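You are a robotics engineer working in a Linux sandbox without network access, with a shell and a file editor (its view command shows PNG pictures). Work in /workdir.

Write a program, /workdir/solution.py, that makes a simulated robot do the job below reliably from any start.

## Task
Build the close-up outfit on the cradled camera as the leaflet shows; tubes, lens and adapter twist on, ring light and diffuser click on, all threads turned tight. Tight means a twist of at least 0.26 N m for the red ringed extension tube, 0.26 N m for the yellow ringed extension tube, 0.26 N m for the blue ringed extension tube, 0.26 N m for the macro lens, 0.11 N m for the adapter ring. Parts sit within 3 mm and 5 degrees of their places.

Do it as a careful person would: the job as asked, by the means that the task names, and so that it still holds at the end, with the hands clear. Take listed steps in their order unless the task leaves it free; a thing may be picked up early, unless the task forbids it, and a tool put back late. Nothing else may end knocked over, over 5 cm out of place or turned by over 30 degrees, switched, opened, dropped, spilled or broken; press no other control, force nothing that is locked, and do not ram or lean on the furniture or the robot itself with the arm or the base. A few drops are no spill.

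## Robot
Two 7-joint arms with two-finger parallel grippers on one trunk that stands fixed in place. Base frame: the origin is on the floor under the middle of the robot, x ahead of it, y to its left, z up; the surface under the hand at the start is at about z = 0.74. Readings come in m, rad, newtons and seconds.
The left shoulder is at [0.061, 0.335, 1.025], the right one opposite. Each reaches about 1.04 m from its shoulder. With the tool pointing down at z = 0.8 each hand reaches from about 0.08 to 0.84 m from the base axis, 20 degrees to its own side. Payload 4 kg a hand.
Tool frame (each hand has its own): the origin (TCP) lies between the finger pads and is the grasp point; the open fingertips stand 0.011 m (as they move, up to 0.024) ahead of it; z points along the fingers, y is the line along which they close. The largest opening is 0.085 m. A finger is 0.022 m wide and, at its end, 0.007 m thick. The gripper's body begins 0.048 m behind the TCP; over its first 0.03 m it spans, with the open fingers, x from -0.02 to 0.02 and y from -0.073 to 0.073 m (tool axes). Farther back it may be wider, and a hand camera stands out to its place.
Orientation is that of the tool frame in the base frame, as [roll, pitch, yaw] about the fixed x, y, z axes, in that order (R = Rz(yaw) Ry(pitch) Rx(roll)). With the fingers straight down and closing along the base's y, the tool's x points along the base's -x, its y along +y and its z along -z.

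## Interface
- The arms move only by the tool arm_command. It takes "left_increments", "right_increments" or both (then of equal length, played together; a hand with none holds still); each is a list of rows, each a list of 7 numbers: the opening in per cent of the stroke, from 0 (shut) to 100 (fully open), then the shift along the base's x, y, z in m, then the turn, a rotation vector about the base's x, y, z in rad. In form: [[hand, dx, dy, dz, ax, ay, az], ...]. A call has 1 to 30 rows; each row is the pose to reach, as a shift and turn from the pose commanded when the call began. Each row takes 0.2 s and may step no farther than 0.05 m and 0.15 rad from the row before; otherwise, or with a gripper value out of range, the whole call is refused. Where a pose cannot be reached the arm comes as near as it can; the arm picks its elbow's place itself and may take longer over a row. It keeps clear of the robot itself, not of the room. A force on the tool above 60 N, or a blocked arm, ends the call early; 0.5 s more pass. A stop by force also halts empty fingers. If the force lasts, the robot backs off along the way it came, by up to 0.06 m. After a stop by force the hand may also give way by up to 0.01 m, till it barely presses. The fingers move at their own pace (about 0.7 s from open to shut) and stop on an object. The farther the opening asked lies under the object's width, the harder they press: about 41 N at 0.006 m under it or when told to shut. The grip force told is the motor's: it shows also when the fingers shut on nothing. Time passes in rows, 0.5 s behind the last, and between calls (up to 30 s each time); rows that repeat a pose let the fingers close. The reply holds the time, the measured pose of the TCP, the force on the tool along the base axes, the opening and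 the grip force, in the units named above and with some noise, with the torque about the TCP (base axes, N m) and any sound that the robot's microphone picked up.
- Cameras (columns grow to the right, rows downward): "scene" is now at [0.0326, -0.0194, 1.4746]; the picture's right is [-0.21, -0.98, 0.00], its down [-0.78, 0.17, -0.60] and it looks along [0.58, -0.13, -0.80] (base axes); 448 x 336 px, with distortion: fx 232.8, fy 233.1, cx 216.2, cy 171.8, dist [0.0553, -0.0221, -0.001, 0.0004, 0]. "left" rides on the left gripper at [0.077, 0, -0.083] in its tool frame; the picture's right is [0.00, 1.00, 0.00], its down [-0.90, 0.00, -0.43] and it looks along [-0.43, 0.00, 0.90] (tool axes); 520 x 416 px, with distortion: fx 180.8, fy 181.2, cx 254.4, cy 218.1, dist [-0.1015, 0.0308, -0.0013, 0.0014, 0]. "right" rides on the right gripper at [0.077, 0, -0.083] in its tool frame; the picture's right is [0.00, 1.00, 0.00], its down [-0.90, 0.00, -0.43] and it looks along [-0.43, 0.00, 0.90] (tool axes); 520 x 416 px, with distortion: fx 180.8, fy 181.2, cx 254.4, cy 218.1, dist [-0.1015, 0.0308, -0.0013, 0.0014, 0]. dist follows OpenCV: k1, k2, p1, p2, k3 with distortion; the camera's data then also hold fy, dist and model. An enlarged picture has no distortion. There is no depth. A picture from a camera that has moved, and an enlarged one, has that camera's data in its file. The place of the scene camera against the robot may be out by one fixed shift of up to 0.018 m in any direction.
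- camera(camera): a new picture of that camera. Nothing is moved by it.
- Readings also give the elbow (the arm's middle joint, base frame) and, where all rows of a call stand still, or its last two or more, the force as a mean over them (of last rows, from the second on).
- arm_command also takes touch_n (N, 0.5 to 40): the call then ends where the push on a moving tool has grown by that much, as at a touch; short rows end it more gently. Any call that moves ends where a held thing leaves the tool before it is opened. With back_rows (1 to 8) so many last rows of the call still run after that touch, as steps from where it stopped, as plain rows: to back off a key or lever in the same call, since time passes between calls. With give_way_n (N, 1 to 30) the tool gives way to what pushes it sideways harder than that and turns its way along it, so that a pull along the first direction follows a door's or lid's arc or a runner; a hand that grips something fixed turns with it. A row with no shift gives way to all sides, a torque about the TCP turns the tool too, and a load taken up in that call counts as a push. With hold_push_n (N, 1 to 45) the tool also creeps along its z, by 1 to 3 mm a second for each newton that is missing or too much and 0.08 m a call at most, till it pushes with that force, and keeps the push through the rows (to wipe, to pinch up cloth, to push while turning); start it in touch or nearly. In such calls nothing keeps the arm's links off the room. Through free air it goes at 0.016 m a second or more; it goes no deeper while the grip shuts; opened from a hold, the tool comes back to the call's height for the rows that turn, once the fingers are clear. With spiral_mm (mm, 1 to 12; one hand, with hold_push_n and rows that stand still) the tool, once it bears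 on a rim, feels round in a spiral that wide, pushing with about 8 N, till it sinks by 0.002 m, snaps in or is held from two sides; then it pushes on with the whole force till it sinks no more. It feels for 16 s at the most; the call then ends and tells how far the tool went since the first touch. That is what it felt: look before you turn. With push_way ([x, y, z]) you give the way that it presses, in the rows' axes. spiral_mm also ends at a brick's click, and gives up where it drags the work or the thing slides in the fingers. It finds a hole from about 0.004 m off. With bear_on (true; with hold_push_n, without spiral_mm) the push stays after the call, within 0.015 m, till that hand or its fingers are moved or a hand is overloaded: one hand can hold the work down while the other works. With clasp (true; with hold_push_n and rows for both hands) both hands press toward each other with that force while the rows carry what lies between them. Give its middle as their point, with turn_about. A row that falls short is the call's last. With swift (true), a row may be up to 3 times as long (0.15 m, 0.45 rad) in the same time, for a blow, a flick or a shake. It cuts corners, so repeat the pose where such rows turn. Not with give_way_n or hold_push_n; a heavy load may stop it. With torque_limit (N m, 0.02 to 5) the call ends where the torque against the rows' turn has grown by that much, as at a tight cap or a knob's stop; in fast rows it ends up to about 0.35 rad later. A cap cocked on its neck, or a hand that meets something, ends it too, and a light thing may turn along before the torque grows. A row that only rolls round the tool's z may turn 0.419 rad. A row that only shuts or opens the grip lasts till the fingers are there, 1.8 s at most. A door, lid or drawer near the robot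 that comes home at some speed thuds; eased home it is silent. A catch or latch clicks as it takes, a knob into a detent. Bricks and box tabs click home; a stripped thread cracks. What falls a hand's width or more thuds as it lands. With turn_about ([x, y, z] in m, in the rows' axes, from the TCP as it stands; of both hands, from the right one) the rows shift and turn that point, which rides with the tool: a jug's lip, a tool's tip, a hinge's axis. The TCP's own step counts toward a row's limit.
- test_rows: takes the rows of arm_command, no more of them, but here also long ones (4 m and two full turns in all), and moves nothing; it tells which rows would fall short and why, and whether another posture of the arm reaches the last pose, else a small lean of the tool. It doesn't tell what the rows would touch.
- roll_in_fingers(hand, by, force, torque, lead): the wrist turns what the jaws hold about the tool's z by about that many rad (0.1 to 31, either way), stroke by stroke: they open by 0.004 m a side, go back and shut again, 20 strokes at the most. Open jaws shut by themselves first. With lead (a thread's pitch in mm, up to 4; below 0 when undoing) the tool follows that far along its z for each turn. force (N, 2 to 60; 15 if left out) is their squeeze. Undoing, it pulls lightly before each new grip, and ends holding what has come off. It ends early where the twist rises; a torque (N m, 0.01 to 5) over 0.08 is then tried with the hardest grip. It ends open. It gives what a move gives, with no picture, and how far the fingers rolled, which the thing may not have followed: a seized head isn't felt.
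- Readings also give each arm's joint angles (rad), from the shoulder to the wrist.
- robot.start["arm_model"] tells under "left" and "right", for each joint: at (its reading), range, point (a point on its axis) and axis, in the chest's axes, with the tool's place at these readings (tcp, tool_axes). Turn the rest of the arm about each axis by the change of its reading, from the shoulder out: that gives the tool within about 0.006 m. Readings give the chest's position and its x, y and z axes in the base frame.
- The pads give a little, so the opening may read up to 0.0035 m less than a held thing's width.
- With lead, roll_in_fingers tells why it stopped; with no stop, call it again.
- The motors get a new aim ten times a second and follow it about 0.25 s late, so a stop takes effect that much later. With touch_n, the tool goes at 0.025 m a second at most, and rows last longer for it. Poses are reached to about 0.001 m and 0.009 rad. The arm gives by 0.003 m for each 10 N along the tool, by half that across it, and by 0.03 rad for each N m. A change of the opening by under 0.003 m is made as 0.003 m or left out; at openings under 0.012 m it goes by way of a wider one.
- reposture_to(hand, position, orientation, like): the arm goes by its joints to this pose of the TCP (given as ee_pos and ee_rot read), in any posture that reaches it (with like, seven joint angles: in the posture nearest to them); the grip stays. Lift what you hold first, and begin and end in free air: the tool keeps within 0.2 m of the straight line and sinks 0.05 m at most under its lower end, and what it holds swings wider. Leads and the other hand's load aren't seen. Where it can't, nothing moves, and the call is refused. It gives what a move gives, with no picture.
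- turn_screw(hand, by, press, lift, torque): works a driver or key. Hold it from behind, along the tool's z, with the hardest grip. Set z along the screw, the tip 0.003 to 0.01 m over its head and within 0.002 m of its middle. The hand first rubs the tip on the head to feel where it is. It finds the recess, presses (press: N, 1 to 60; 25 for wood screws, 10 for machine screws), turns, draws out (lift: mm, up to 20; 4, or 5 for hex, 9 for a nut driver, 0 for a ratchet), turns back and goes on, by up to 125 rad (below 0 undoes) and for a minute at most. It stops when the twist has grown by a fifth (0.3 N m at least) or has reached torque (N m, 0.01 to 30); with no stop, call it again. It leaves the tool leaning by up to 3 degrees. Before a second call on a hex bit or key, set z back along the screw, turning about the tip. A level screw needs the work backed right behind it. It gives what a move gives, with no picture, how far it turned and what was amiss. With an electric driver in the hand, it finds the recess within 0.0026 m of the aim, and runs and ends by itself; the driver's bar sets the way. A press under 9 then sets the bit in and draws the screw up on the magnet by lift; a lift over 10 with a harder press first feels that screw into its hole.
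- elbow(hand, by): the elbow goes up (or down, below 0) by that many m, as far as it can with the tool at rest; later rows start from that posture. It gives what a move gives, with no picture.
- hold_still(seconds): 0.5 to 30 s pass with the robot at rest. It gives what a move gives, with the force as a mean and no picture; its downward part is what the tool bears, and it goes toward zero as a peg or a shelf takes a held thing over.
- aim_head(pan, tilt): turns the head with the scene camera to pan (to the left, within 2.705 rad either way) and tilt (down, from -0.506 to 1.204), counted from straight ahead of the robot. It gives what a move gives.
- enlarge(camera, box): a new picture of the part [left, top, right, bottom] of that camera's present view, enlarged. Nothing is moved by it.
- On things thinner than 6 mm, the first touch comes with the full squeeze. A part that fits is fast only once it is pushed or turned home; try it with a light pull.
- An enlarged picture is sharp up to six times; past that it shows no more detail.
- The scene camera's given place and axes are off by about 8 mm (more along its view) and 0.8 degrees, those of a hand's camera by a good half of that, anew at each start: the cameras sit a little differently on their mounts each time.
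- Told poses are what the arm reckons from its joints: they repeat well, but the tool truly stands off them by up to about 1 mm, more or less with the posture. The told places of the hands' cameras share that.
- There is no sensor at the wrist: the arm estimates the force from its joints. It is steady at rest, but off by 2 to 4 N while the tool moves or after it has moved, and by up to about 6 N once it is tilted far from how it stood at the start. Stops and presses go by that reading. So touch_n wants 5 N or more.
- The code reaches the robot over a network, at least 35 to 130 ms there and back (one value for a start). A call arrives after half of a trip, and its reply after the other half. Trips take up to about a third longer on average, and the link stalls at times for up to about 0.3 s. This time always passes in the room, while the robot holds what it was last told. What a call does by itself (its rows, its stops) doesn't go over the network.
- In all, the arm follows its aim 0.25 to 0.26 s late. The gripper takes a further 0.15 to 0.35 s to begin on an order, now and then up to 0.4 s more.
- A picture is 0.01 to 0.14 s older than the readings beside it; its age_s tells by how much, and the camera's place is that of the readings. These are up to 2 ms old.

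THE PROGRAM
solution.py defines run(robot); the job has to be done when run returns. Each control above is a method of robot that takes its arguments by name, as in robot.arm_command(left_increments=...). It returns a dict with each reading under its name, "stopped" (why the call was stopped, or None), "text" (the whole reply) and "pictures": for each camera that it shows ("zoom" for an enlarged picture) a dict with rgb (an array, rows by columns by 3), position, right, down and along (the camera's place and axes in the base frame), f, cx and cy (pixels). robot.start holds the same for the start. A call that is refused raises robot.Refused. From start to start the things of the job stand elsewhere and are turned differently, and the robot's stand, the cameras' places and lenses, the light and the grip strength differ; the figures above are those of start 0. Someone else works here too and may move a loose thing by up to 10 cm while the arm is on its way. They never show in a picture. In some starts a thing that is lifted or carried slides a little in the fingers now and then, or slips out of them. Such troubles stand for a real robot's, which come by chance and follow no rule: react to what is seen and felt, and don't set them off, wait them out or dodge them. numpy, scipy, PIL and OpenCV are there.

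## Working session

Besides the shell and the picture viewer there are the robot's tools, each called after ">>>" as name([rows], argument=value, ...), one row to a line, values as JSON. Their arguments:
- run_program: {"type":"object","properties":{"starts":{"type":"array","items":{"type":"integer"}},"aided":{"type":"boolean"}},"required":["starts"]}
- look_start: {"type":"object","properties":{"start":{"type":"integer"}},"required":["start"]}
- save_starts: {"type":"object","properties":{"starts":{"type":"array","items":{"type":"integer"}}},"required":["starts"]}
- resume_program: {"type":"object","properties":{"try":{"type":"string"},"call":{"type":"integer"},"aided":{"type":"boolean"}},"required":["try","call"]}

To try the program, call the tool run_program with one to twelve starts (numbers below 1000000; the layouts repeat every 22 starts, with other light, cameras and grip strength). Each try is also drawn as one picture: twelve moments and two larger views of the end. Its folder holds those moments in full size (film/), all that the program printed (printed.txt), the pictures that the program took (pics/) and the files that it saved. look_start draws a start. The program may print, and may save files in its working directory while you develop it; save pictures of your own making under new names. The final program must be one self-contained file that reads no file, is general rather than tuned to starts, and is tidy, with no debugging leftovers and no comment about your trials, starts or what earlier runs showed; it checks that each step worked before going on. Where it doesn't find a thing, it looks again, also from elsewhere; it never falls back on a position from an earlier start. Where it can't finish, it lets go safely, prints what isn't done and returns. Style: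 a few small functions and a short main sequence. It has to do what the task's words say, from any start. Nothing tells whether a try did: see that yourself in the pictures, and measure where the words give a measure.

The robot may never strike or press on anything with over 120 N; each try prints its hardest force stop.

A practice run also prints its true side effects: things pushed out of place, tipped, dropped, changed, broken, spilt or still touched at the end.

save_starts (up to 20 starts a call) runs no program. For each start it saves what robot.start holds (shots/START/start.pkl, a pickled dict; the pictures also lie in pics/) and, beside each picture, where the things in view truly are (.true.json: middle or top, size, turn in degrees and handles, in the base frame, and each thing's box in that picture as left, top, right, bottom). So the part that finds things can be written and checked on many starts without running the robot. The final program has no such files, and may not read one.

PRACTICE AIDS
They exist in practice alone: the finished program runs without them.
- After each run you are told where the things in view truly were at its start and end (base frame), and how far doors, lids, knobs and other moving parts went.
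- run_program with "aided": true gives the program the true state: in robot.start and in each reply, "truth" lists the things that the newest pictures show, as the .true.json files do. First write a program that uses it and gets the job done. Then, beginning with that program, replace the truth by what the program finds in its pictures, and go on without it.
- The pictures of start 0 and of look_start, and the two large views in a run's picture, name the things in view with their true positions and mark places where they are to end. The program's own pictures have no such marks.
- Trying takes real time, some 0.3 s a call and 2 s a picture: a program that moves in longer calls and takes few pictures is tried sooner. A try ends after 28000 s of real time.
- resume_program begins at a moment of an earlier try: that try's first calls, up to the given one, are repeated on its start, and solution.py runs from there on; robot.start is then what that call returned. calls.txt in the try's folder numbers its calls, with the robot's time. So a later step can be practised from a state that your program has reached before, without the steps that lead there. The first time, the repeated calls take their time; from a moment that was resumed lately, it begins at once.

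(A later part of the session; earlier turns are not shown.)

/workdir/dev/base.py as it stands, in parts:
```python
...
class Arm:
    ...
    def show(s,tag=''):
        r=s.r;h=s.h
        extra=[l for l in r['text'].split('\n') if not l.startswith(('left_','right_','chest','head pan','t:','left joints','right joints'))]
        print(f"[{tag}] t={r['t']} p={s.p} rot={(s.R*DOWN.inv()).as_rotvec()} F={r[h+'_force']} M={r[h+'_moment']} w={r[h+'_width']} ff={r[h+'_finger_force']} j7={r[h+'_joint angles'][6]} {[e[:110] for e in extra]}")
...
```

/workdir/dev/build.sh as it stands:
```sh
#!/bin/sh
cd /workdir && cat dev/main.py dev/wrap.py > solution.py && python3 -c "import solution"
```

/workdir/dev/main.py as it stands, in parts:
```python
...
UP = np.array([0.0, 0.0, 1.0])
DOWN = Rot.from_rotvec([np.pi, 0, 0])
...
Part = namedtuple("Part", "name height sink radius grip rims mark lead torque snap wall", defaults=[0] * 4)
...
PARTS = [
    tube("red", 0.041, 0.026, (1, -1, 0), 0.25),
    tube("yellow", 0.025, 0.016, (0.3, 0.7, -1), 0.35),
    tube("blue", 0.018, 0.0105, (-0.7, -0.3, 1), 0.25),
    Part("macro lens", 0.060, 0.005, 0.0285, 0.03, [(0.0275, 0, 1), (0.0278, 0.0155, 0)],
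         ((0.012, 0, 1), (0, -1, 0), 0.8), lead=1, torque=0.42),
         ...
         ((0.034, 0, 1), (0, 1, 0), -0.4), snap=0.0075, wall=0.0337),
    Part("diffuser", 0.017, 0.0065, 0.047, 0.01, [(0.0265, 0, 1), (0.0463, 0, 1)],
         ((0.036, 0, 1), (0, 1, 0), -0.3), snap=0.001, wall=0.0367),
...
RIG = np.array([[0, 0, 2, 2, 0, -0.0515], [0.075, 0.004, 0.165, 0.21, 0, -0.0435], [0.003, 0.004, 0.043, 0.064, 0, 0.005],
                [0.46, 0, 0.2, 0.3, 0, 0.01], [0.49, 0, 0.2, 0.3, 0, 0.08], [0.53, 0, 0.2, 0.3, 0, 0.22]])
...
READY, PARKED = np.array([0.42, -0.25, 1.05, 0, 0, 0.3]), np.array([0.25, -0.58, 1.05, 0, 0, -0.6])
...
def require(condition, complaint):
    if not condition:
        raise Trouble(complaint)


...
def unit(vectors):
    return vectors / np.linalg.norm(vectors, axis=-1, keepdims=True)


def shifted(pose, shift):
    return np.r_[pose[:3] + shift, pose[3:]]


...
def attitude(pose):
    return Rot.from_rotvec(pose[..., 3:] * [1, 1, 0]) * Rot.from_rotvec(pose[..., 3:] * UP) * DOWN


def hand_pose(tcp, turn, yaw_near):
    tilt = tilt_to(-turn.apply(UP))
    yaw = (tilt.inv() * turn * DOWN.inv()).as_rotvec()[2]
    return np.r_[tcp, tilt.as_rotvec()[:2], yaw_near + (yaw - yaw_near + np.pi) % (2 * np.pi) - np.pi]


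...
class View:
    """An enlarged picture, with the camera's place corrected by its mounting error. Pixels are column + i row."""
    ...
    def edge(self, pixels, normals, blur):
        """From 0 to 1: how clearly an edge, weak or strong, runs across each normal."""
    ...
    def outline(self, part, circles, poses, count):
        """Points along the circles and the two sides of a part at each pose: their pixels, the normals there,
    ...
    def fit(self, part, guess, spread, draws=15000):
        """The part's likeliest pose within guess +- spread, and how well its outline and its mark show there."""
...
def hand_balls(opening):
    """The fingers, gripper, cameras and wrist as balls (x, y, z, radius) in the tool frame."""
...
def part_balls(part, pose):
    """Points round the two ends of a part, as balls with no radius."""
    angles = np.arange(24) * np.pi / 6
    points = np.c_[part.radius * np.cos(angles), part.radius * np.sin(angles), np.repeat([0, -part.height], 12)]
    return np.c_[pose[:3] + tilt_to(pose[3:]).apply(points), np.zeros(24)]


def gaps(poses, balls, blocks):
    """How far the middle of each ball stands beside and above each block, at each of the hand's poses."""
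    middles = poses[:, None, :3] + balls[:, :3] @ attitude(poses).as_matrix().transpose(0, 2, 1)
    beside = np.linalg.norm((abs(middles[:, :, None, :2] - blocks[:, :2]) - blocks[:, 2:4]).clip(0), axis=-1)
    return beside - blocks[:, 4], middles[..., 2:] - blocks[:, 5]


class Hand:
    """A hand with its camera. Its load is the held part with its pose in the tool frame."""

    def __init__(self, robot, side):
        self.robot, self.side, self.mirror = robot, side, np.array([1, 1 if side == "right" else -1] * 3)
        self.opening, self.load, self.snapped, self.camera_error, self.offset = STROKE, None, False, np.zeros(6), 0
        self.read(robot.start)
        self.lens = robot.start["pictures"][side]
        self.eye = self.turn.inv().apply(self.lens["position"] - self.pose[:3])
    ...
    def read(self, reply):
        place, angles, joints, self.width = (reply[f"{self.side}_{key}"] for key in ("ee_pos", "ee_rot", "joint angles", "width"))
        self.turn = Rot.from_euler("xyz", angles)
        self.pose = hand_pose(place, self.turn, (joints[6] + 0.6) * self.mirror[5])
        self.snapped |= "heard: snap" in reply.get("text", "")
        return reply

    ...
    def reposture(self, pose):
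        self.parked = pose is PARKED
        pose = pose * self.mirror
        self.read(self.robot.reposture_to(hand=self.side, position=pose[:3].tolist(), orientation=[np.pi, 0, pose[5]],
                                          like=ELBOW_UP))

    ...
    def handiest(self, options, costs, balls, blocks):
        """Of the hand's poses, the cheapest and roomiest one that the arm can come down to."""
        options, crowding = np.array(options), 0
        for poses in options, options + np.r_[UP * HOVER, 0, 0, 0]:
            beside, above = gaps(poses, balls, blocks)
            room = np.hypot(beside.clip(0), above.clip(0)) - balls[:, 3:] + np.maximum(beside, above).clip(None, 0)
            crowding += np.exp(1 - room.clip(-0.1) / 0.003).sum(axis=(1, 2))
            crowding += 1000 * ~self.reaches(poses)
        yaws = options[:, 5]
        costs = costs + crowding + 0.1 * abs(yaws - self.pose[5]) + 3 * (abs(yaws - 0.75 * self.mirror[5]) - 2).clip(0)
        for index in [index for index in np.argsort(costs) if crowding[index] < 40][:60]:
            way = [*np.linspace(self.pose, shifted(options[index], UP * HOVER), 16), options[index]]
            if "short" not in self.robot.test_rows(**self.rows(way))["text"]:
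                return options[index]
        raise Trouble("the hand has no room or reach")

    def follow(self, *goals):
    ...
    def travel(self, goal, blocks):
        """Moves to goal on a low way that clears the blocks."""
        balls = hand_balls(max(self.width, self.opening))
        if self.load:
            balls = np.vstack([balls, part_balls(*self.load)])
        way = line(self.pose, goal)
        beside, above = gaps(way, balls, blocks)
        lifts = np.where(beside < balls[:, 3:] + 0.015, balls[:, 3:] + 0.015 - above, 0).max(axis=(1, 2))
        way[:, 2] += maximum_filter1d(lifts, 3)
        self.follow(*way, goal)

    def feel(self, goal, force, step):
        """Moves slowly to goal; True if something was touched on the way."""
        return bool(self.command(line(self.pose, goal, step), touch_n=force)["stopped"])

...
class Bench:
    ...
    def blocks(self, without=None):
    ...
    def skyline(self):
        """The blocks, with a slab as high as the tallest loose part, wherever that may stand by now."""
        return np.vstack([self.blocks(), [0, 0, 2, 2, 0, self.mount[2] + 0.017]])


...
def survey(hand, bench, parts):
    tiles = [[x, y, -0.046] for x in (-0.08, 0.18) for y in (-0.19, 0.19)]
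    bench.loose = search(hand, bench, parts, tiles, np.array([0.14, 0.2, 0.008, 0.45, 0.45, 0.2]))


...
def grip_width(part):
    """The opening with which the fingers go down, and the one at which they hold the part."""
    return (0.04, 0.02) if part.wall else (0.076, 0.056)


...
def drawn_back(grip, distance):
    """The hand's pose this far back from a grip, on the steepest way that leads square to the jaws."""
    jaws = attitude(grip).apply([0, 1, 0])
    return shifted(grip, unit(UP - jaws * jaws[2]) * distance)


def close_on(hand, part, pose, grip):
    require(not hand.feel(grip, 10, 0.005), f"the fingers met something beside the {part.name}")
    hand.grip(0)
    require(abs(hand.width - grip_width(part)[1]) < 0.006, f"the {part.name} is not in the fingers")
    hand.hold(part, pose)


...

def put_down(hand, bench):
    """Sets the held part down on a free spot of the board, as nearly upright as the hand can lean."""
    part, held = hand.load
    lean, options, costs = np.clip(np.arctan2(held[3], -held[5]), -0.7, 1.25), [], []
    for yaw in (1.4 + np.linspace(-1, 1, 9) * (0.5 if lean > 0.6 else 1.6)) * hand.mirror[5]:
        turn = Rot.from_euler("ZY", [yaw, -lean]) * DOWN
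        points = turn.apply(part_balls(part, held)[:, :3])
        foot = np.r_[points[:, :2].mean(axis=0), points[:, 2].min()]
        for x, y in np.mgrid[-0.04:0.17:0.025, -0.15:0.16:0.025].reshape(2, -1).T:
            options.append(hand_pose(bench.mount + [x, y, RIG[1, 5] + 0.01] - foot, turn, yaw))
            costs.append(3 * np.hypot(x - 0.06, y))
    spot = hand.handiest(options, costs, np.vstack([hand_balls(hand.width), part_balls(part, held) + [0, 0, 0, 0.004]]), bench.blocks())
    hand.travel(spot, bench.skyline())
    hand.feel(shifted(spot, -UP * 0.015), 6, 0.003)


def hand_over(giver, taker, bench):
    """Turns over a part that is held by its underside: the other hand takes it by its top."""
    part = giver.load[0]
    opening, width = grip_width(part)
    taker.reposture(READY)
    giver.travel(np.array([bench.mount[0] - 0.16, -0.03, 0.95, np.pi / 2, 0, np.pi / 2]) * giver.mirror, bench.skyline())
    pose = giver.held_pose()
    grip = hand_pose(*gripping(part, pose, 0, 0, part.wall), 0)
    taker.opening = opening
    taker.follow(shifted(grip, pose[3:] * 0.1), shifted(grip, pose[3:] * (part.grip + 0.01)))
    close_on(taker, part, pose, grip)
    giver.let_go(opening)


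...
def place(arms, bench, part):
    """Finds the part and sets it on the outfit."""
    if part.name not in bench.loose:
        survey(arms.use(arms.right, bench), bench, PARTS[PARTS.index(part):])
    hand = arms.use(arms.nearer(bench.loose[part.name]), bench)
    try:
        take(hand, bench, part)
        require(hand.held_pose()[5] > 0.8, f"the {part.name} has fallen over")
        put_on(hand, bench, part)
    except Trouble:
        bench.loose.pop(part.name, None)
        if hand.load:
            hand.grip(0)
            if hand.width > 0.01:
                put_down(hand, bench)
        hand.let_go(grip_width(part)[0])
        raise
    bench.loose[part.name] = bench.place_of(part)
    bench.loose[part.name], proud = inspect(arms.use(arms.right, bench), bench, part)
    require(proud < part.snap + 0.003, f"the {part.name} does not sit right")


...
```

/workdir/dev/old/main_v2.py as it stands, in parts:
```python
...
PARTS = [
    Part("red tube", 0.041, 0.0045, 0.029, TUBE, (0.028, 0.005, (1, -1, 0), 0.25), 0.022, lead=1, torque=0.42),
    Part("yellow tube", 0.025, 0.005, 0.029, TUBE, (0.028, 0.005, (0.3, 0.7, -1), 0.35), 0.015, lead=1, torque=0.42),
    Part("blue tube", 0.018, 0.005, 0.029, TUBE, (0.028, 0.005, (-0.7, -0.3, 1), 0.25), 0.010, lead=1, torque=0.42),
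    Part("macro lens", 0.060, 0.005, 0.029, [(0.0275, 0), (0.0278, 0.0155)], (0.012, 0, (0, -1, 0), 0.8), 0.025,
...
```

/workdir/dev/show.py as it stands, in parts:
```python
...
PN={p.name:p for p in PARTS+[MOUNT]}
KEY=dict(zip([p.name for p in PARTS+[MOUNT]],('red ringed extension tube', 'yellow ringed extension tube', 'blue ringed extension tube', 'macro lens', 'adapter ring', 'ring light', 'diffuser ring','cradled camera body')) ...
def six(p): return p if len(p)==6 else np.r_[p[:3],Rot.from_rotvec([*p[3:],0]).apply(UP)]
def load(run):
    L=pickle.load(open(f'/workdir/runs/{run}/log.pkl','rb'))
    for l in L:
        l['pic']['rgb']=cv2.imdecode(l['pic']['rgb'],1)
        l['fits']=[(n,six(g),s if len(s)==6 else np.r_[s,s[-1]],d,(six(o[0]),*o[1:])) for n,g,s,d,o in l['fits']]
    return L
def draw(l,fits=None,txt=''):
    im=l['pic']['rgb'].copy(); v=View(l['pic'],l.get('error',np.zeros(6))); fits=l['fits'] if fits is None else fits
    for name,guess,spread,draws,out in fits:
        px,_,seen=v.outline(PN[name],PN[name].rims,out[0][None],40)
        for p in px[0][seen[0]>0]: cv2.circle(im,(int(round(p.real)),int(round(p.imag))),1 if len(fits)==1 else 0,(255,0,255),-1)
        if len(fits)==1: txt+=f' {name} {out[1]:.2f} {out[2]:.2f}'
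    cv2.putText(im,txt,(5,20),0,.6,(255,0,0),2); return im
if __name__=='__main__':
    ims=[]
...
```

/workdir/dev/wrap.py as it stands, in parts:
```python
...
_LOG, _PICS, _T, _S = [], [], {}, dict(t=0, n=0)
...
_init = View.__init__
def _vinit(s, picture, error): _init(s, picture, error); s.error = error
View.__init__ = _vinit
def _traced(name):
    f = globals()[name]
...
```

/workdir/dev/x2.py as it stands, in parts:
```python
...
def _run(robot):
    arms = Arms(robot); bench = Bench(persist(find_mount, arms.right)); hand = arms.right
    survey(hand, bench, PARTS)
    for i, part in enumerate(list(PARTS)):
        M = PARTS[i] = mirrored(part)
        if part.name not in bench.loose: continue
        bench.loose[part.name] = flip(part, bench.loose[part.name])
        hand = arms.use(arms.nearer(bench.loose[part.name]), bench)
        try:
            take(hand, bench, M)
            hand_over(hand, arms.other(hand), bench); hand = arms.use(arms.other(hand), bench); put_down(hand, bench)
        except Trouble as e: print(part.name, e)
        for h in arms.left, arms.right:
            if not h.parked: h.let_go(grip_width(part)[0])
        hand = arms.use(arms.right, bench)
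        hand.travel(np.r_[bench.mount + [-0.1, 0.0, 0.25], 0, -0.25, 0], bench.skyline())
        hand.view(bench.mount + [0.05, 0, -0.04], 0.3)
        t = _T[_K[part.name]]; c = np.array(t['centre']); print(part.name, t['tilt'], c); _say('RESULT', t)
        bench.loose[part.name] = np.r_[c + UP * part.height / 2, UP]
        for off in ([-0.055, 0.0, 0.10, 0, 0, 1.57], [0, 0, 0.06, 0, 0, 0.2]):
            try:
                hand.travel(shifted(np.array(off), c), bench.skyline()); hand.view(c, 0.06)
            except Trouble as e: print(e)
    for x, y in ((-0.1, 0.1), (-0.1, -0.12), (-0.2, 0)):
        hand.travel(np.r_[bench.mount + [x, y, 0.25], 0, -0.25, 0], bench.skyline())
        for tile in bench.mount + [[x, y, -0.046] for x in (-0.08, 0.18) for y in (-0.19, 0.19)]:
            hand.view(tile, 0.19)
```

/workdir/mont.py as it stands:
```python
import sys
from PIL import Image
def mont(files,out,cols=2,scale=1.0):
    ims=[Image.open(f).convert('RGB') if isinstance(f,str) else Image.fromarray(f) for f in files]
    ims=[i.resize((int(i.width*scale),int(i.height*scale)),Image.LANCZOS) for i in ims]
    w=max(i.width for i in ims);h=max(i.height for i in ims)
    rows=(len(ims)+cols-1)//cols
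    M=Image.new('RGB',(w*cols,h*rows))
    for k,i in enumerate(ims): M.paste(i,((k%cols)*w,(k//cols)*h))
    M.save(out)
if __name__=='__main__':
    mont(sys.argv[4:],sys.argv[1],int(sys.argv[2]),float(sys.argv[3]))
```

View /workdir/runs/020_start3/film.png

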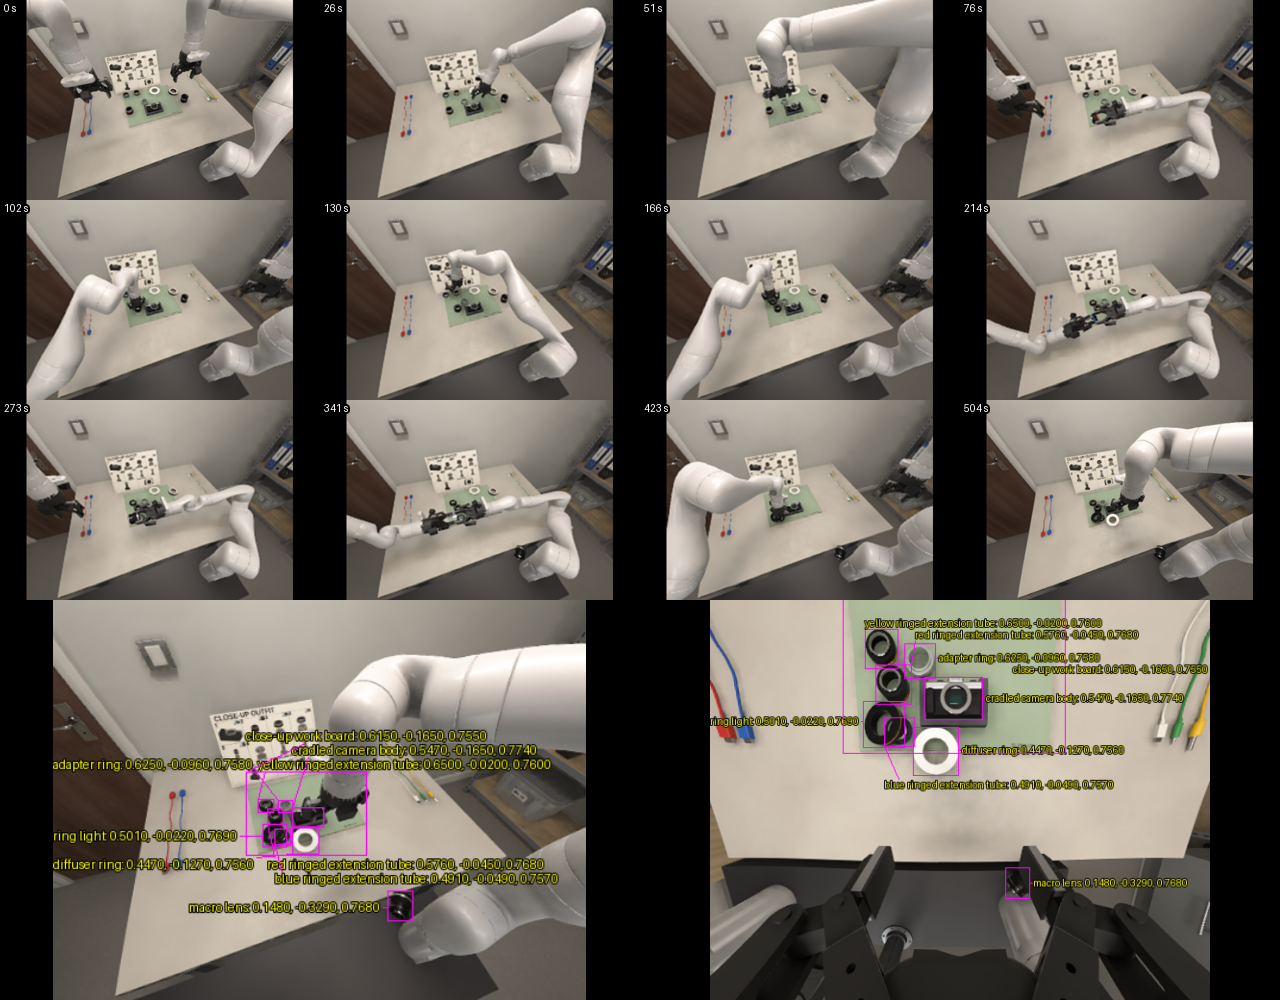

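```bash
cd /workdir; cat > /tmp/l.py <<'EOF'
import sys; sys.path.insert(0,'/workdir/dev')
from show import *
ims=[]
for run in '020_start21','020_start3':
    L=load(run)
    idx=[i for i,l in enumerate(L) if not l['fits']]
    print(idx)
    ims+=[draw(L[i],txt=str(i)) for i in ({'020_start21':[21,30,34,35,39,40,43,44],'020_start3':[]}[run])]
mont(ims,'/workdir/pics/a.png',4,0.75)
EOF
python3 /tmp/l.py; grep -A12 "hand_over" runs/020_start21/log.txt | grep -E "arm_1 " | cut -c1-140 | tail -12
```

```text
[19, 20, 21, 24, 25, 26, 29, 30, 33, 34, 35, 38, 39, 40, 43, 44, 47, 48, 49, 50, 51, 52, 53, 54, 55, 56, 57, 58, 59, 60, 61]
[15, 16, 17, 20, 21, 22, 25, 26, 27, 30, 33, 34, 35, 38, 39, 40, 43, 44, 45, 46, 47, 48, 49, 50, 51, 52, 53, 54, 55, 56, 57]
  #76 166.4 R arm_1  [ 0.3787 -0.0311  0.9529  1.5795  0.0028  1.5736] F=[3.2, 1.4, 0.3] w=0.0764 q=[0.4 0.2 1.4] 
  #107 229.1 L arm_1  [ 0.379   0.0089  0.9499 -1.5606  0.0001  0.004 ] F=[-1.4, 6.1, -1.9] w=0.0569 q=[-1.5  1.1  1.7] 
  #108 230.4 R arm_1  [ 0.3795 -0.0302  0.9492  1.5715  0.0028  1.5729] F=[3.9, -0.5, 1.6] w=0.0764 q=[-0.2  0.2  2.1] 
  #138 293.3 L arm_1  [ 0.3808  0.0091  0.9515 -1.5606  0.0078 -0.003 ] F=[-1.4, 5.8, -3.3] w=0.0564 q=[-1.5  1.1  1.6] 
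  #139 294.9 R arm_1  [ 0.3806 -0.0317  0.9512  1.577  -0.0082  1.5683] F=[3.9, 0.9, 0.5] w=0.0768 q=[0.7 0.2 1.2] 
  #170 357.2 L arm_1  [ 0.3808  0.0035  0.9493 -1.5695 -0.0141  0.002 ] F=[-0.2, 6.0, -0.8] w=0.0569 q=[-1.6  1.1  1.7] 
  #171 358.3 R arm_1  [ 0.3794 -0.0298  0.9505  1.5688  0.0107  1.5744] F=[2.8, 0.1, 0.0] w=0.0764 q=[-0.2  0.2  2. ] 
  #202 419.0 L arm_1  [ 0.3474  0.0159  0.9851 -1.5706  0.011  -0.003 ] F=[-0.3, 5.5, -1.3] w=0.0196 q=[-1.6  1.2  1.7] 
  #203 420.2 R arm_1  [ 0.3798 -0.0307  0.9508  1.5709 -0.0038  1.5683] F=[2.9, 0.3, 0.7] w=0.0404 q=[-0.2  0.2  2.1] 
  #233 480.5 L arm_1  [ 0.4166  0.0184  0.9895 -1.5825  0.0189 -0.0069] F=[-1.5, 8.8, 6.6] w=0.0036 q=[-1.5  1.2  1.4] 
  #234 481.8 L arm_1  [ 0.4166  0.017   0.9857 -1.5725  0.0141 -0.002 ] F=[0.0, 5.9, -0.3] w=0.04 q=[-1.5  1.2  1.4] 
  #236 484.3 R arm_1  [ 0.3795 -0.0298  0.9494  1.5689 -0.0038  1.5705] F=[1.5, 0.5, 1.7] w=0.0404 q=[0.  0.2 1.8] 
```

View /workdir/pics/a.png

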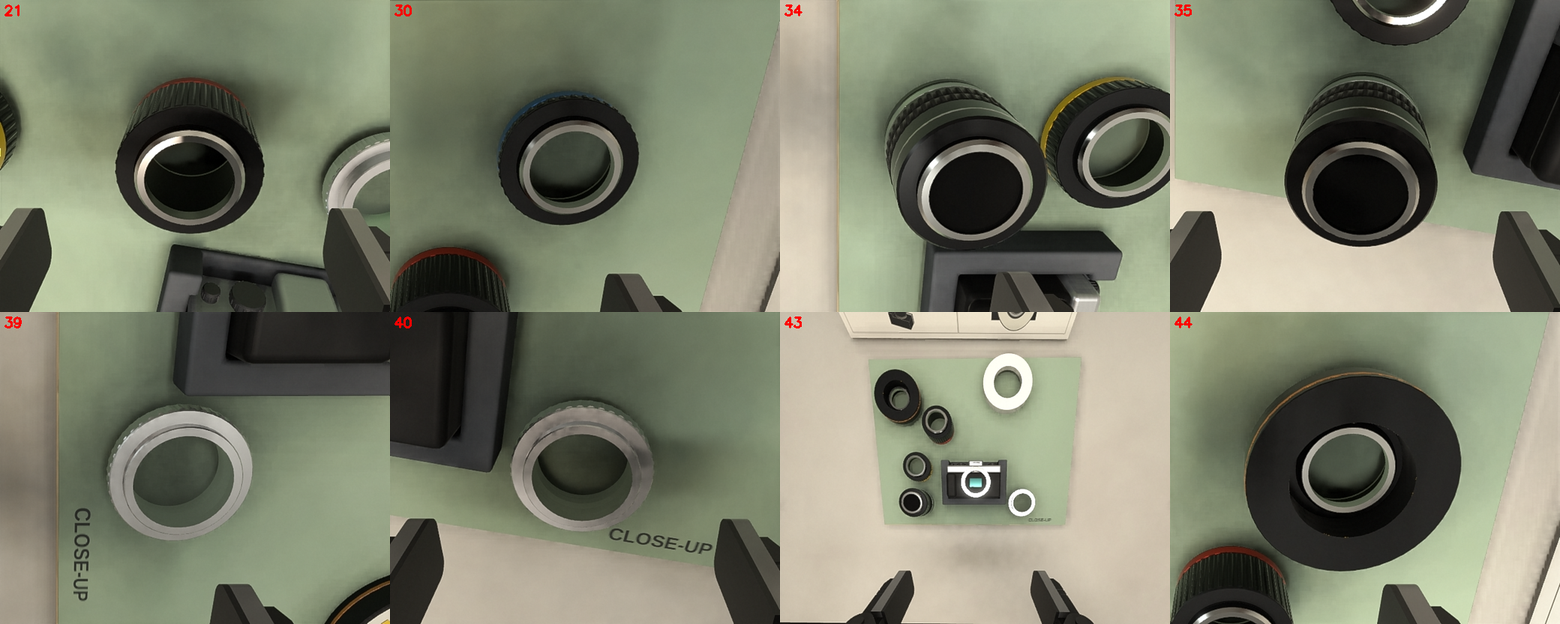

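```bash
cd /workdir; cat > dev/rimmap.py <<'EOF'
import sys; sys.path.insert(0,'/workdir/dev')
from show import *
def truth_pose(l,p,ax):
    c=np.array(l['truth'][KEY[p.name]]['centre']); ax=unit(np.array(ax,float)); return np.r_[c+ax*p.height/2,ax]
def rimmap(v,p,pose,face):
    rs=np.arange(.012,p.radius+.004,.0002); ds=np.arange(-.002,p.height+.002,.0005); M=np.zeros((len(ds),len(rs)))
    for i,d in enumerate(ds):
        px,n,w=v.outline(p,[(r,d,face) for r in rs],pose[None],64)
        e=(v.edge(px,n,.8)*w)[0,:-64].reshape(len(rs),64); w=w[0,:-64].reshape(len(rs),64)
        M[i]=e.sum(1)/(w.sum(1)+1e-9)
    return rs,ds,M
def peaks(rs,ds,M,n=8):
    from scipy.ndimage import maximum_filter
    pk=np.argwhere((M==maximum_filter(M,(7,5)))&(M>.25)); pk=sorted(pk,key=lambda k:-M[tuple(k)])[:n]
    return [(round(rs[j]*1000,1),round(ds[i]*1000,1),round(M[i,j],2)) for i,j in pk]
if __name__=='__main__':
    np.set_printoptions(legacy='1.25')
    L=load('020_start21'); ims=[]
    for name,idx,rims in (('red tube',(20,21),None),('yellow tube',(25,26),None),('blue tube',(30,),None),('macro lens',(34,35),[(.028,.055,-1),(.0208,.06,-1),(.018,.06,-1)]),
        ('adapter ring',(39,40),[(.028,.017,-1),(.0238,.02,-1),(.0196,.02,-1)]),('ring light',(44,),[(.043,.017,-1),(.0245,.017,-1)])):
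        p=PN[name]; p=p._replace(rims=rims or p.rims[2:],mark=(p.mark[0],(0,0,0),-1)); Ms=[]
        for i in idx:
            l=L[i]; v=View(l['pic'],l['error']); g=truth_pose(l,p,[0,0,-1])
            pose,q,m=v.fit(p,g,np.array([.004,.004,.001,.01,.01,.01])); rs,ds,M=rimmap(v,p,pose,-1); Ms.append(M)
            print(name,i,(pose-g)[:3]*1000,round(q,2)); PN[name]=p; ims.append(draw(l,[(name,g,0,0,(pose,q,m))],str(i)))
        print('   ',peaks(rs,ds,np.mean(Ms,0)))
    mont(ims,'/workdir/pics/a.png',4,.75)
EOF
python3 dev/rimmap.py; grep -h "left the tool" -A3 runs/018*/log.txt | grep -o "w=[0-9.]*" | sort | uniq -c | head
```

```text
      7 w=0.0
      1 w=0.0006
      1 w=0.0152
      1 w=0.0163
      1 w=0.0402
      3 w=0.0612
      1 w=0.0616
      4 w=0.0619
      7 w=0.062
      4 w=0.0621Traceback (most recent call last):
  File "/workdir/dev/rimmap.py", line 23, in <module>
    l=L[i]; v=View(l['pic'],l['error']); g=truth_pose(l,p,[0,0,-1])
                            ~^^^^^^^^^
KeyError: 'error'
```

```bash
cd /workdir; python3 - <<'EOF'
s=open('dev/show.py').read()
s=s.replace("""    for l in L:
        l['pic']['rgb']""","""    err=np.zeros(6)
    for l in L:
        if 'error' not in l: l['error']=err
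        elif l['error'].any() and not err.any(): err=l['error']
        l['pic']['rgb']""")
open('dev/show.py','w').write(s)
s=open('dev/wrap.py').read()
s=s.replace("def _vinit(s, picture, error): _init(s, picture, error); s.error = error","def _vinit(s, picture, error):\n    _init(s, picture, error); s.error = error\n    if _PICS: _PICS[-1]['error'] = error")
open('dev/wrap.py','w').write(s)
EOF
python3 dev/rimmap.py
```

```text
red tube 20 [-0.82  0.03 -1.  ] 0.34
red tube 21 [-0.06 -0.4  -1.  ] 0.25
    [(16.6, 41.5, 0.68), (20.6, 39.5, 0.67), (19.2, 41.5, 0.54), (28.4, 35.0, 0.53), (16.8, 36.0, 0.44), (21.6, 38.0, 0.44), (18.0, 34.0, 0.41), (19.6, 37.0, 0.38)]
yellow tube 25 [-0.35 -0.06 -1.  ] 0.32
yellow tube 26 [ 0.49 -0.23 -1.  ] 0.34
    [(16.6, 26.0, 0.76), (19.2, 26.0, 0.68), (20.4, 24.0, 0.61), (28.4, 19.5, 0.56), (16.8, 20.5, 0.53), (21.6, 22.0, 0.5), (18.2, 18.0, 0.43), (15.4, 23.0, 0.43)]
blue tube 30 [-0.4  -0.38 -1.  ] 0.33
    [(16.6, 19.0, 0.77), (20.4, 17.5, 0.69), (19.2, 19.5, 0.61), (21.4, 15.0, 0.59), (28.4, 12.5, 0.59), (16.8, 13.5, 0.54), (20.6, 12.0, 0.45), (15.4, 16.0, 0.43)]
macro lens 34 [2.72 0.48 0.02] 0.14
macro lens 35 [ 2.19 -0.82 -0.8 ] 0.3
    [(20.0, 61.5, 0.49), (26.8, 56.5, 0.4), (19.0, 59.0, 0.31), (25.8, 58.0, 0.3), (20.8, 60.0, 0.28), (18.2, 57.0, 0.27), (29.0, 53.5, 0.26), (26.6, 48.5, 0.26)]
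adapter ring 39 [-1.2   0.6   0.45] 0.42
adapter ring 40 [ 1.25 -0.19 -0.14] 0.36
    [(19.6, 20.5, 0.72), (28.2, 16.5, 0.58), (19.4, 2.0, 0.41), (18.2, 4.0, 0.36), (22.8, 16.0, 0.36), (22.6, 20.5, 0.35), (23.2, 20.5, 0.33), (22.0, 17.0, 0.31)]
ring light 44 [-0.13 -1.75 -1.  ] 0.22
    [(25.2, 15.0, 0.54), (43.0, 14.5, 0.51), (21.0, 3.5, 0.43), (15.2, 1.0, 0.42), (18.0, 6.0, 0.41), (44.2, 13.0, 0.4), (18.4, 3.0, 0.39), (24.4, 16.5, 0.39)]
```

View /workdir/pics/a.png

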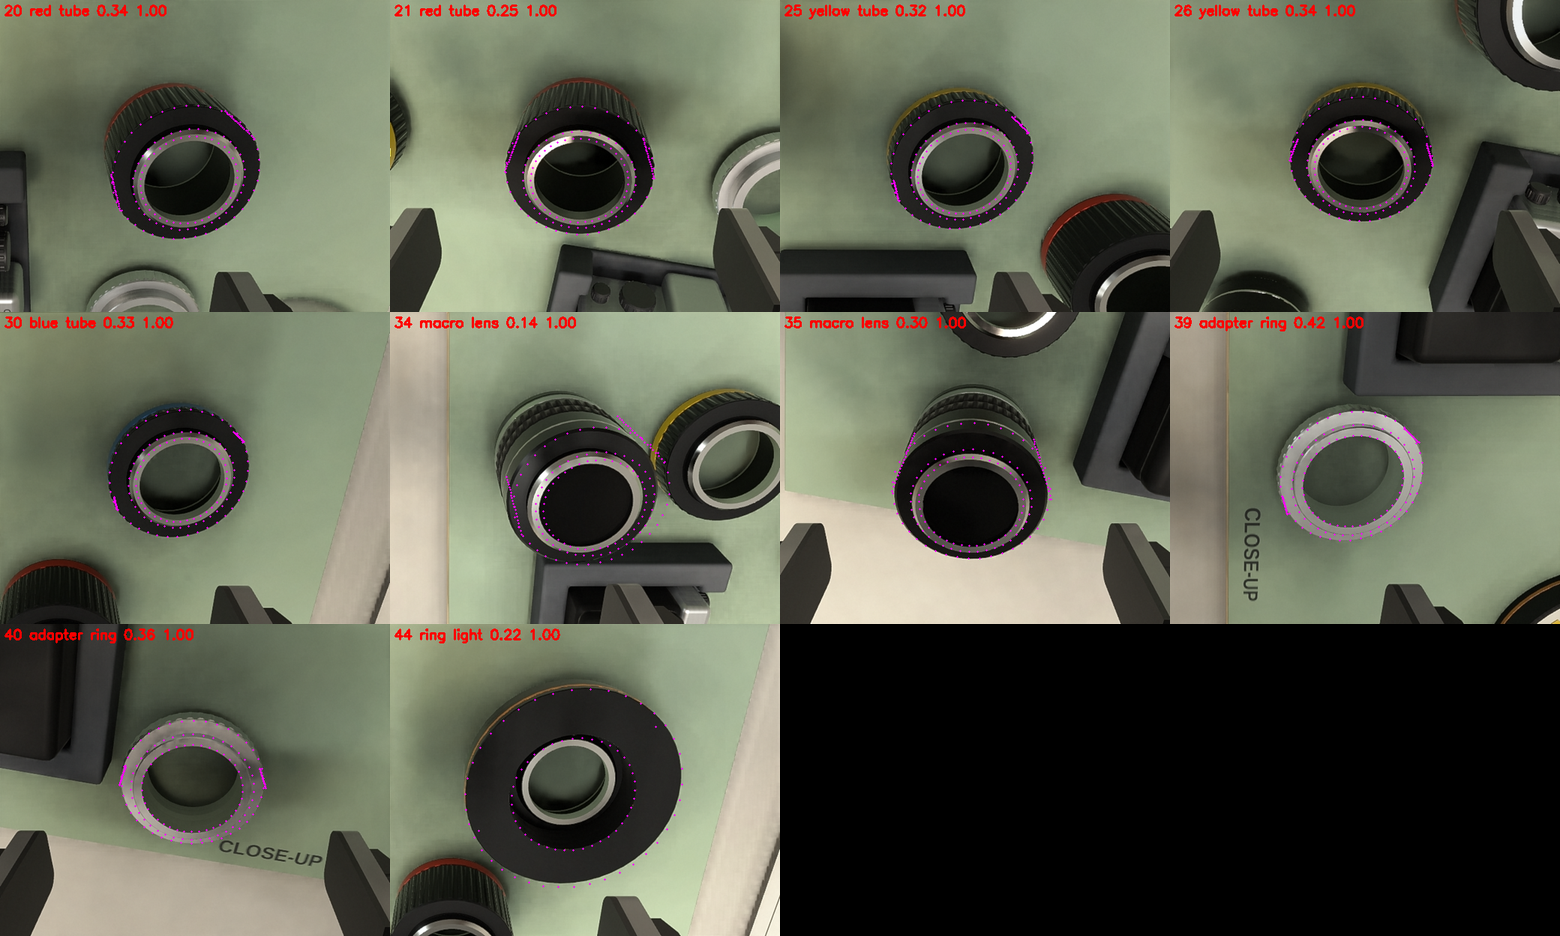

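```bash
cd /workdir; python3 - <<'EOF'
s=open('dev/main.py').read()
def rep(a,b):
    global s
    assert s.count(a)==1,(s.count(a),a)
    s=s.replace(a,b)
a=s.index('def gaps'); b=s.index('class Hand')
s=s[:a]+'''def beside(points, blocks):
    """How far each point stands beside each block; less than nothing if over it."""
    outside = abs(points[..., None, :2] - blocks[:, :2]) - blocks[:, 2:4]
    return np.linalg.norm(outside.clip(0), axis=-1) + outside.max(axis=-1).clip(None, 0) - blocks[:, 4]


def gaps(poses, balls, blocks):
    """How far the middle of each ball stands beside and above each block, at each of the hand's poses."""
    middles = poses[:, None, :3] + balls[:, :3] @ attitude(poses).as_matrix().transpose(0, 2, 1)
    return beside(middles, blocks), middles[..., 2:] - blocks[:, 5]


'''+s[b:]
rep('''            beside, above = gaps(poses, balls, blocks)
            room = np.hypot(beside.clip(0), above.clip(0)) - balls[:, 3:] + np.maximum(beside, above).clip(None, 0)''',
'''            aside, above = gaps(poses, balls, blocks)
            room = np.hypot(aside.clip(0), above.clip(0)) - balls[:, 3:] + np.maximum(aside, above).clip(None, 0)''')
rep('''        beside, above = gaps(way, balls, blocks)
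        lifts = np.where(beside <''','''        aside, above = gaps(way, balls, blocks)
        lifts = np.where(aside <''')
a=s.index('def put_down'); b=s.index('def hand_over')
s=s[:a]+'''def put_down(hand, bench):
    """Sets the held part down on a free spot of the board, as nearly upright as the hand can lean."""
    part, held = hand.load
    spots = bench.mount + np.mgrid[-0.06:0.2:0.025, -0.175:0.18:0.025, RIG[1, 5] + 0.01:0].reshape(3, -1).T
    room = beside(spots, bench.blocks()[2:]).min(axis=1) - part.radius
    lean, options, costs = np.clip(np.arctan2(held[3], -held[5]), -0.7, 1.25), [], []
    for yaw in (1.4 + np.linspace(-1, 1, 9) * (0.5 if lean > 0.6 else 1.6)) * hand.mirror[5]:
        turn = Rot.from_euler("ZY", [yaw, -lean]) * DOWN
        points = turn.apply(part_balls(part, held)[:, :3])
        options += [hand_pose(spot - [*points[:, :2].mean(axis=0), points[:, 2].min()], turn, yaw) for spot in spots[room > 0.005]]
        costs += list(0.1 / room[room > 0.005])
    spot = hand.handiest(options, costs, hand_balls(grip_width(part)[0]), bench.blocks())
    hand.travel(spot, bench.skyline())
    hand.feel(shifted(spot, -UP * 0.02), 6, 0.003)


'''+s[b:]
rep('''    taker.reposture(READY)
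''','''    giver.follow(drawn_back(giver.pose, 0.03))
    taker.reposture(READY)
''')
rep('''    require(abs(hand.width - grip_width(part)[1]) < 0.006, f"the {part.name} is not in the fingers")''',
'''    require(-0.006 - part.wall / 3 < hand.width - grip_width(part)[1] < 0.006, f"the {part.name} is not in the fingers")''')
rep('''    require(-0.006 - part.wall / 3 < hand.width - grip_width(part)[1] < 0.006,''','''    require((0.002 if part.wall else 0.05) < hand.width < grip_width(part)[1] + 0.006,''')
rep("if hand.width > 0.01:","if hand.width > 0.002:")
rep('Part("diffuser", 0.017, 0.0065, 0.047, 0.01,','Part("diffuser", 0.017, 0.0065, 0.047, 0.007,')
open('dev/main.py','w').write(s)
s=open('dev/x2.py').read()
rep("for off in ([-0.055, 0.0, 0.10, 0, 0, 1.57], [0, 0, 0.06, 0, 0, 0.2]):","for off in ([-0.055, 0.0, 0.09, 0, 0, 1.57], [0, -0.055, 0.09, 0, 0, 0.2], [0, 0, 0.05, 0, 0, -0.5]):")
rep("for i, part in enumerate(list(PARTS)):","for i, part in list(enumerate(PARTS))[:2:-1]:")
rep("for x in (-0.08, 0.18) for y in (-0.19, 0.19)","for x in (-0.04, 0.16) for y in (-0.15, 0.15)")
open('dev/x2.py','w').write(s)
EOF
python3 dev/fake.py 2>&1 | grep -E "lens|ring l|down" | head -22; cat dev/main.py dev/wrap.py dev/x2.py > solution.py; python3 -c "import solution"
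```

```text
red tube [0. 0. 1.] grip [ 0.    -0.     0.015  0.     0.     0.393] load [ 0.    -0.    -0.006  0.    -0.    -1.   ] down [ 0.665 -0.225  0.773  0.    -0.     0.2  ] tilt 0.0 0.4
red tube [1. 0. 0.] grip [ 0.006 -0.002  0.011  0.191  0.296  0.029] load [ 0.017 -0.     0.007  0.957 -0.    -0.29 ] down [ 0.658 -0.234  0.766  0.979 -0.777  0.9  ] tilt 2.0 0.4
red tube [-1.  0.  0.] grip [-0.01  -0.002  0.011  0.18  -0.494  3.092] load [ 0.014  0.     0.005  0.882  0.    -0.471] down [ 0.667 -0.236  0.769  1.057  0.219  1.775] tilt 0.0 0.4
red tube [0. 1. 0.] grip [ 0.     0.01   0.011 -0.491 -0.     1.571] load [ 0.014 -0.     0.005  0.882 -0.    -0.471] down [ 0.665 -0.236  0.769  1.079 -0.049  1.525] tilt 0.0 0.4
down [0.665 0.125 0.773 0.    0.    0.2  ] tilt 0.0 0.5
yellow tube [0. 0. 1.] grip [ 0.    -0.     0.017  0.     0.     0.393] load [-0.     0.     0.004  0.    -0.    -1.   ] down [ 0.665 -0.225  0.767  0.    -0.     0.2  ] tilt 0.0 0.5
yellow tube [1. 0. 0.] grip [ 0.007 -0.002  0.011  0.191  0.296  0.029] load [ 0.009  0.     0.01   0.957 -0.    -0.29 ] down [ 0.658 -0.234  0.759  0.979 -0.777  0.9  ] tilt 2.0 0.4
yellow tube [-1.  0.  0.] grip [-0.011 -0.002  0.011  0.18  -0.494  3.092] load [ 0.006 -0.     0.009  0.882  0.    -0.471] down [ 0.667 -0.236  0.762  1.057  0.219  1.775] tilt 0.0 0.4
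yellow tube [0. 1. 0.] grip [ 0.     0.011  0.011 -0.491 -0.     1.571] load [ 0.006 -0.     0.009  0.882 -0.    -0.471] down [ 0.665 -0.236  0.762  1.079 -0.049  1.525] tilt 0.0 0.4
down [0.665 0.125 0.767 0.    0.    0.2  ] tilt 0.0 0.5
blue tube [0. 0. 1.] grip [ 0.    -0.     0.019  0.     0.     0.393] load [-0.    0.    0.01  0.   -0.   -1.  ] down [ 0.665 -0.225  0.766  0.    -0.     0.2  ] tilt 0.0 0.5
down [0.665 0.125 0.766 0.    0.    0.2  ] tilt 0.0 0.4
macro lens [0. 0. 1.] grip [ 0.    -0.     0.02   0.     0.     0.393] load [ 0.   -0.   -0.01  0.   -0.   -1.  ] down [ 0.665 -0.225  0.788  0.    -0.     0.2  ] tilt 0.0 0.4
macro lens [1. 0. 0.] grip [ 0.008 -0.002  0.011  0.191  0.296  0.029] load [ 0.024 -0.     0.005  0.957 -0.    -0.29 ] down [ 0.658 -0.234  0.777  0.979 -0.777  0.9  ] tilt 2.0 0.4
macro lens [-1.  0.  0.] grip [-0.013 -0.002  0.011  0.18  -0.494  3.092] load [ 0.02   0.     0.001  0.882  0.    -0.471] down [ 0.667 -0.236  0.781  1.057  0.219  1.775] tilt 0.0 0.4
macro lens [0. 1. 0.] grip [ 0.     0.013  0.011 -0.491 -0.     1.571] load [ 0.02  -0.     0.001  0.882 -0.    -0.471] down [ 0.665 -0.236  0.781  1.079 -0.049  1.525] tilt 0.0 0.4
macro lens [ 0.  0. -1.] grip [0.    0.    0.02  0.    0.    0.393] load [-0.    0.    0.05 -0.    0.    1.  ] 
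down [0.665 0.125 0.788 0.    0.    0.2  ] tilt 0.0 0.5
adapter ring [0. 0. 1.] grip [ 0.    -0.     0.016  0.     0.     0.393] load [-0.     0.     0.006  0.    -0.    -1.   ] down [ 0.665 -0.225  0.764  0.    -0.     0.2  ] tilt 0.0 0.4
down [0.665 0.125 0.764 0.    0.    0.2  ] tilt 0.0 0.5
ring light [0. 0. 1.] grip [ 0.013 -0.031  0.023  0.     0.     0.393] load [-0.    -0.034  0.015  0.    -0.    -1.   ] down [ 0.672 -0.258  0.77   0.    -0.     0.2  ] tilt 0.0 0.7
ring light [ 0.  0. -1.] grip [ 0.013 -0.031  0.023  0.     0.     0.393] load [-0.    -0.034  0.032 -0.     0.     1.   ] 
```

>>> run_program(starts=[1,4,8], aided=true)

```text
start 1: the program ran to its end; ended at 352 s after 181 calls; force stops 0; side effects: none; picture: runs/021_start1/film.png
truly, at the start (base frame, m): red ringed extension tube middle [0.487, 0.086, 0.768], turned -69.0 degrees; yellow ringed extension tube middle [0.629, 0.095, 0.76], turned 28.0 degrees; blue ringed extension tube middle [0.705, 0.008, 0.757], turned -153.0 degrees; macro lens middle [0.503, -0.165, 0.778], turned 86.0 degrees; adapter ring middle [0.645, -0.09, 0.758], turned -90.0 degrees; ring light middle [0.641, -0.25, 0.756], turned -23.0 degrees; diffuser ring middle [0.727, -0.13, 0.756], turned -90.0 degrees; cradled camera body middle [0.547, -0.065, 0.774], turned -90.0 degrees; close-up work board middle [0.615, -0.065, 0.755], turned -90.0 degrees; white plug middle [0.5, -0.53, 0.745], turned -90.0 degrees; blue plug middle [0.499, 0.41, 0.746], turned -90.0 degrees; red plug middle [0.499, 0.45, 0.746], turned -90.0 degrees; green plug middle [0.497, -0.564, 0.746], turned -90.0 degrees; white lead middle [0.67, -0.53, 0.743]
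truly, at the end (base frame, m): red ringed extension tube middle [0.487, 0.086, 0.768], turned -69.0 degrees; yellow ringed extension tube middle [0.629, 0.095, 0.76], turned 28.0 degrees; blue ringed extension tube middle [0.705, 0.008, 0.757], turned -153.0 degrees; macro lens middle [0.63, -0.068, 0.778], turned -106.0 degrees; adapter ring middle [0.63, 0.006, 0.758], turned -10.0 degrees; ring light middle [0.48, -0.244, 0.756], turned -111.0 degrees; diffuser ring middle [0.734, 0.109, 0.756], turned -39.0 degrees; cradled camera body middle [0.547, -0.065, 0.774], turned -90.0 degrees; close-up work board middle [0.615, -0.065, 0.755], turned -90.0 degrees; red plug middle [0.499, 0.45, 0.746], turned -90.0 degrees; blue plug middle [0.499, 0.41, 0.746], turned -90.0 degrees
diffuser 180 [0.734 0.109 0.756]
the arm fell short
the arm fell short
the arm fell short
ring light 180 [ 0.48  -0.244  0.756]
adapter ring 180 [0.63  0.006 0.758]
macro lens 180 [ 0.63  -0.068  0.778]
end t 351.3

start 4: the program ran to its end; ended at 327 s after 176 calls; force stops 0; side effects: none; picture: runs/021_start4/film.png
truly, at the start (base frame, m): red ringed extension tube middle [0.454, 0.143, 0.766], turned -133.0 degrees; yellow ringed extension tube middle [0.758, -0.234, 0.76], turned 2.0 degrees; blue ringed extension tube middle [0.701, 0.001, 0.757], turned 156.0 degrees; macro lens middle [0.54, -0.263, 0.778], turned -17.0 degrees; adapter ring middle [0.645, -0.09, 0.758], turned -90.0 degrees; ring light middle [0.64, -0.217, 0.756], turned -90.0 degrees; diffuser ring middle [0.727, -0.13, 0.756], turned -90.0 degrees; cradled camera body middle [0.547, -0.065, 0.774], turned -90.0 degrees; close-up work board middle [0.615, -0.065, 0.755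], turned -90.0 degrees; blue plug middle [0.5, 0.41, 0.746], turned -90.0 degrees; red plug middle [0.5, 0.45, 0.746], turned -90.0 degrees; blue lead middle [0.67, 0.41, 0.743]; red lead middle [0.67, 0.45, 0.743]; white plug middle [0.5, -0.53, 0.745], turned -90.0 degrees
truly, at the end (base frame, m): red ringed extension tube middle [0.454, 0.143, 0.766], turned -133.0 degrees; yellow ringed extension tube middle [0.758, -0.234, 0.76], turned 2.0 degrees; blue ringed extension tube middle [0.701, 0.001, 0.757], turned 156.0 degrees; macro lens middle [0.508, 0.086, 0.778], turned -130.0 degrees; adapter ring middle [0.48, -0.192, 0.758], turned 30.0 degrees; ring light middle [0.73, 0.105, 0.756], turned -61.0 degrees; diffuser ring middle [0.606, 0.11, 0.756], turned -32.0 degrees; cradled camera body middle [0.547, -0.065, 0.774], turned -90.0 degrees; close-up work board middle [0.615, -0.065, 0.755], turned -90.0 degrees; red plug middle [0.5, 0.45, 0.746], turned -90.0 degrees; blue plug middle [0.5, 0.41, 0.746], turned -90.0 degrees
diffuser 180 [0.606 0.11  0.756]
ring light 180 [0.73  0.105 0.756]
the arm fell short
the arm fell short
the arm fell short
adapter ring 180 [ 0.48  -0.192  0.758]
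macro lens 180 [0.505 0.056 0.778]
end t 326.4

start 8: the program ran to its end; ended at 334 s after 177 calls; force stops 0; side effects: none; picture: runs/021_start8/film.png
truly, at the start (base frame, m): red ringed extension tube middle [0.598, 0.193, 0.768], turned -48.0 degrees; yellow ringed extension tube middle [0.776, 0.167, 0.76], turned -92.0 degrees; blue ringed extension tube middle [0.715, 0.05, 0.757], turned -90.0 degrees; macro lens middle [0.582, -0.123, 0.778], turned -27.0 degrees; adapter ring middle [0.695, -0.04, 0.758], turned -90.0 degrees; ring light middle [0.74, -0.221, 0.756], turned -91.0 degrees; diffuser ring middle [0.777, -0.08, 0.756], turned -90.0 degrees; blue plug middle [0.549, 0.46, 0.746], turned -90.0 degrees; cradled camera body middle [0.597, -0.015, 0.774], turned -90.0 degrees; red plug middle [0.549, 0.5, 0.746], turned -90.0 degrees; close-up work board middle [0.665, -0.015, 0.755], turned -90.0 degrees; blue lead middle [0.72, 0.46, 0.743]
truly, at the end (base frame, m): red ringed extension tube middle [0.598, 0.193, 0.768], turned -48.0 degrees; yellow ringed extension tube middle [0.776, 0.167, 0.76], turned -92.0 degrees; blue ringed extension tube middle [0.715, 0.05, 0.757], turned -90.0 degrees; macro lens middle [0.53, -0.118, 0.778], turned -113.0 degrees; adapter ring middle [0.53, -0.192, 0.758], turned 46.0 degrees; ring light middle [0.68, 0.157, 0.756], turned -42.0 degrees; diffuser ring middle [0.533, 0.139, 0.756], turned -26.0 degrees; cradled camera body middle [0.597, -0.015, 0.774], turned -90.0 degrees; close-up work board middle [0.665, -0.015, 0.755], turned -90.0 degrees; red plug middle [0.549, 0.5, 0.746], turned -90.0 degrees; blue plug middle [0.549, 0.46, 0.746], turned -90.0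 degrees
diffuser 180 [0.533 0.139 0.756]
ring light 180 [0.68  0.157 0.756]
the arm fell short
the arm fell short
the arm fell short
adapter ring 180 [ 0.53  -0.192  0.758]
macro lens 180 [ 0.53  -0.118  0.778]
end t 333.8
```

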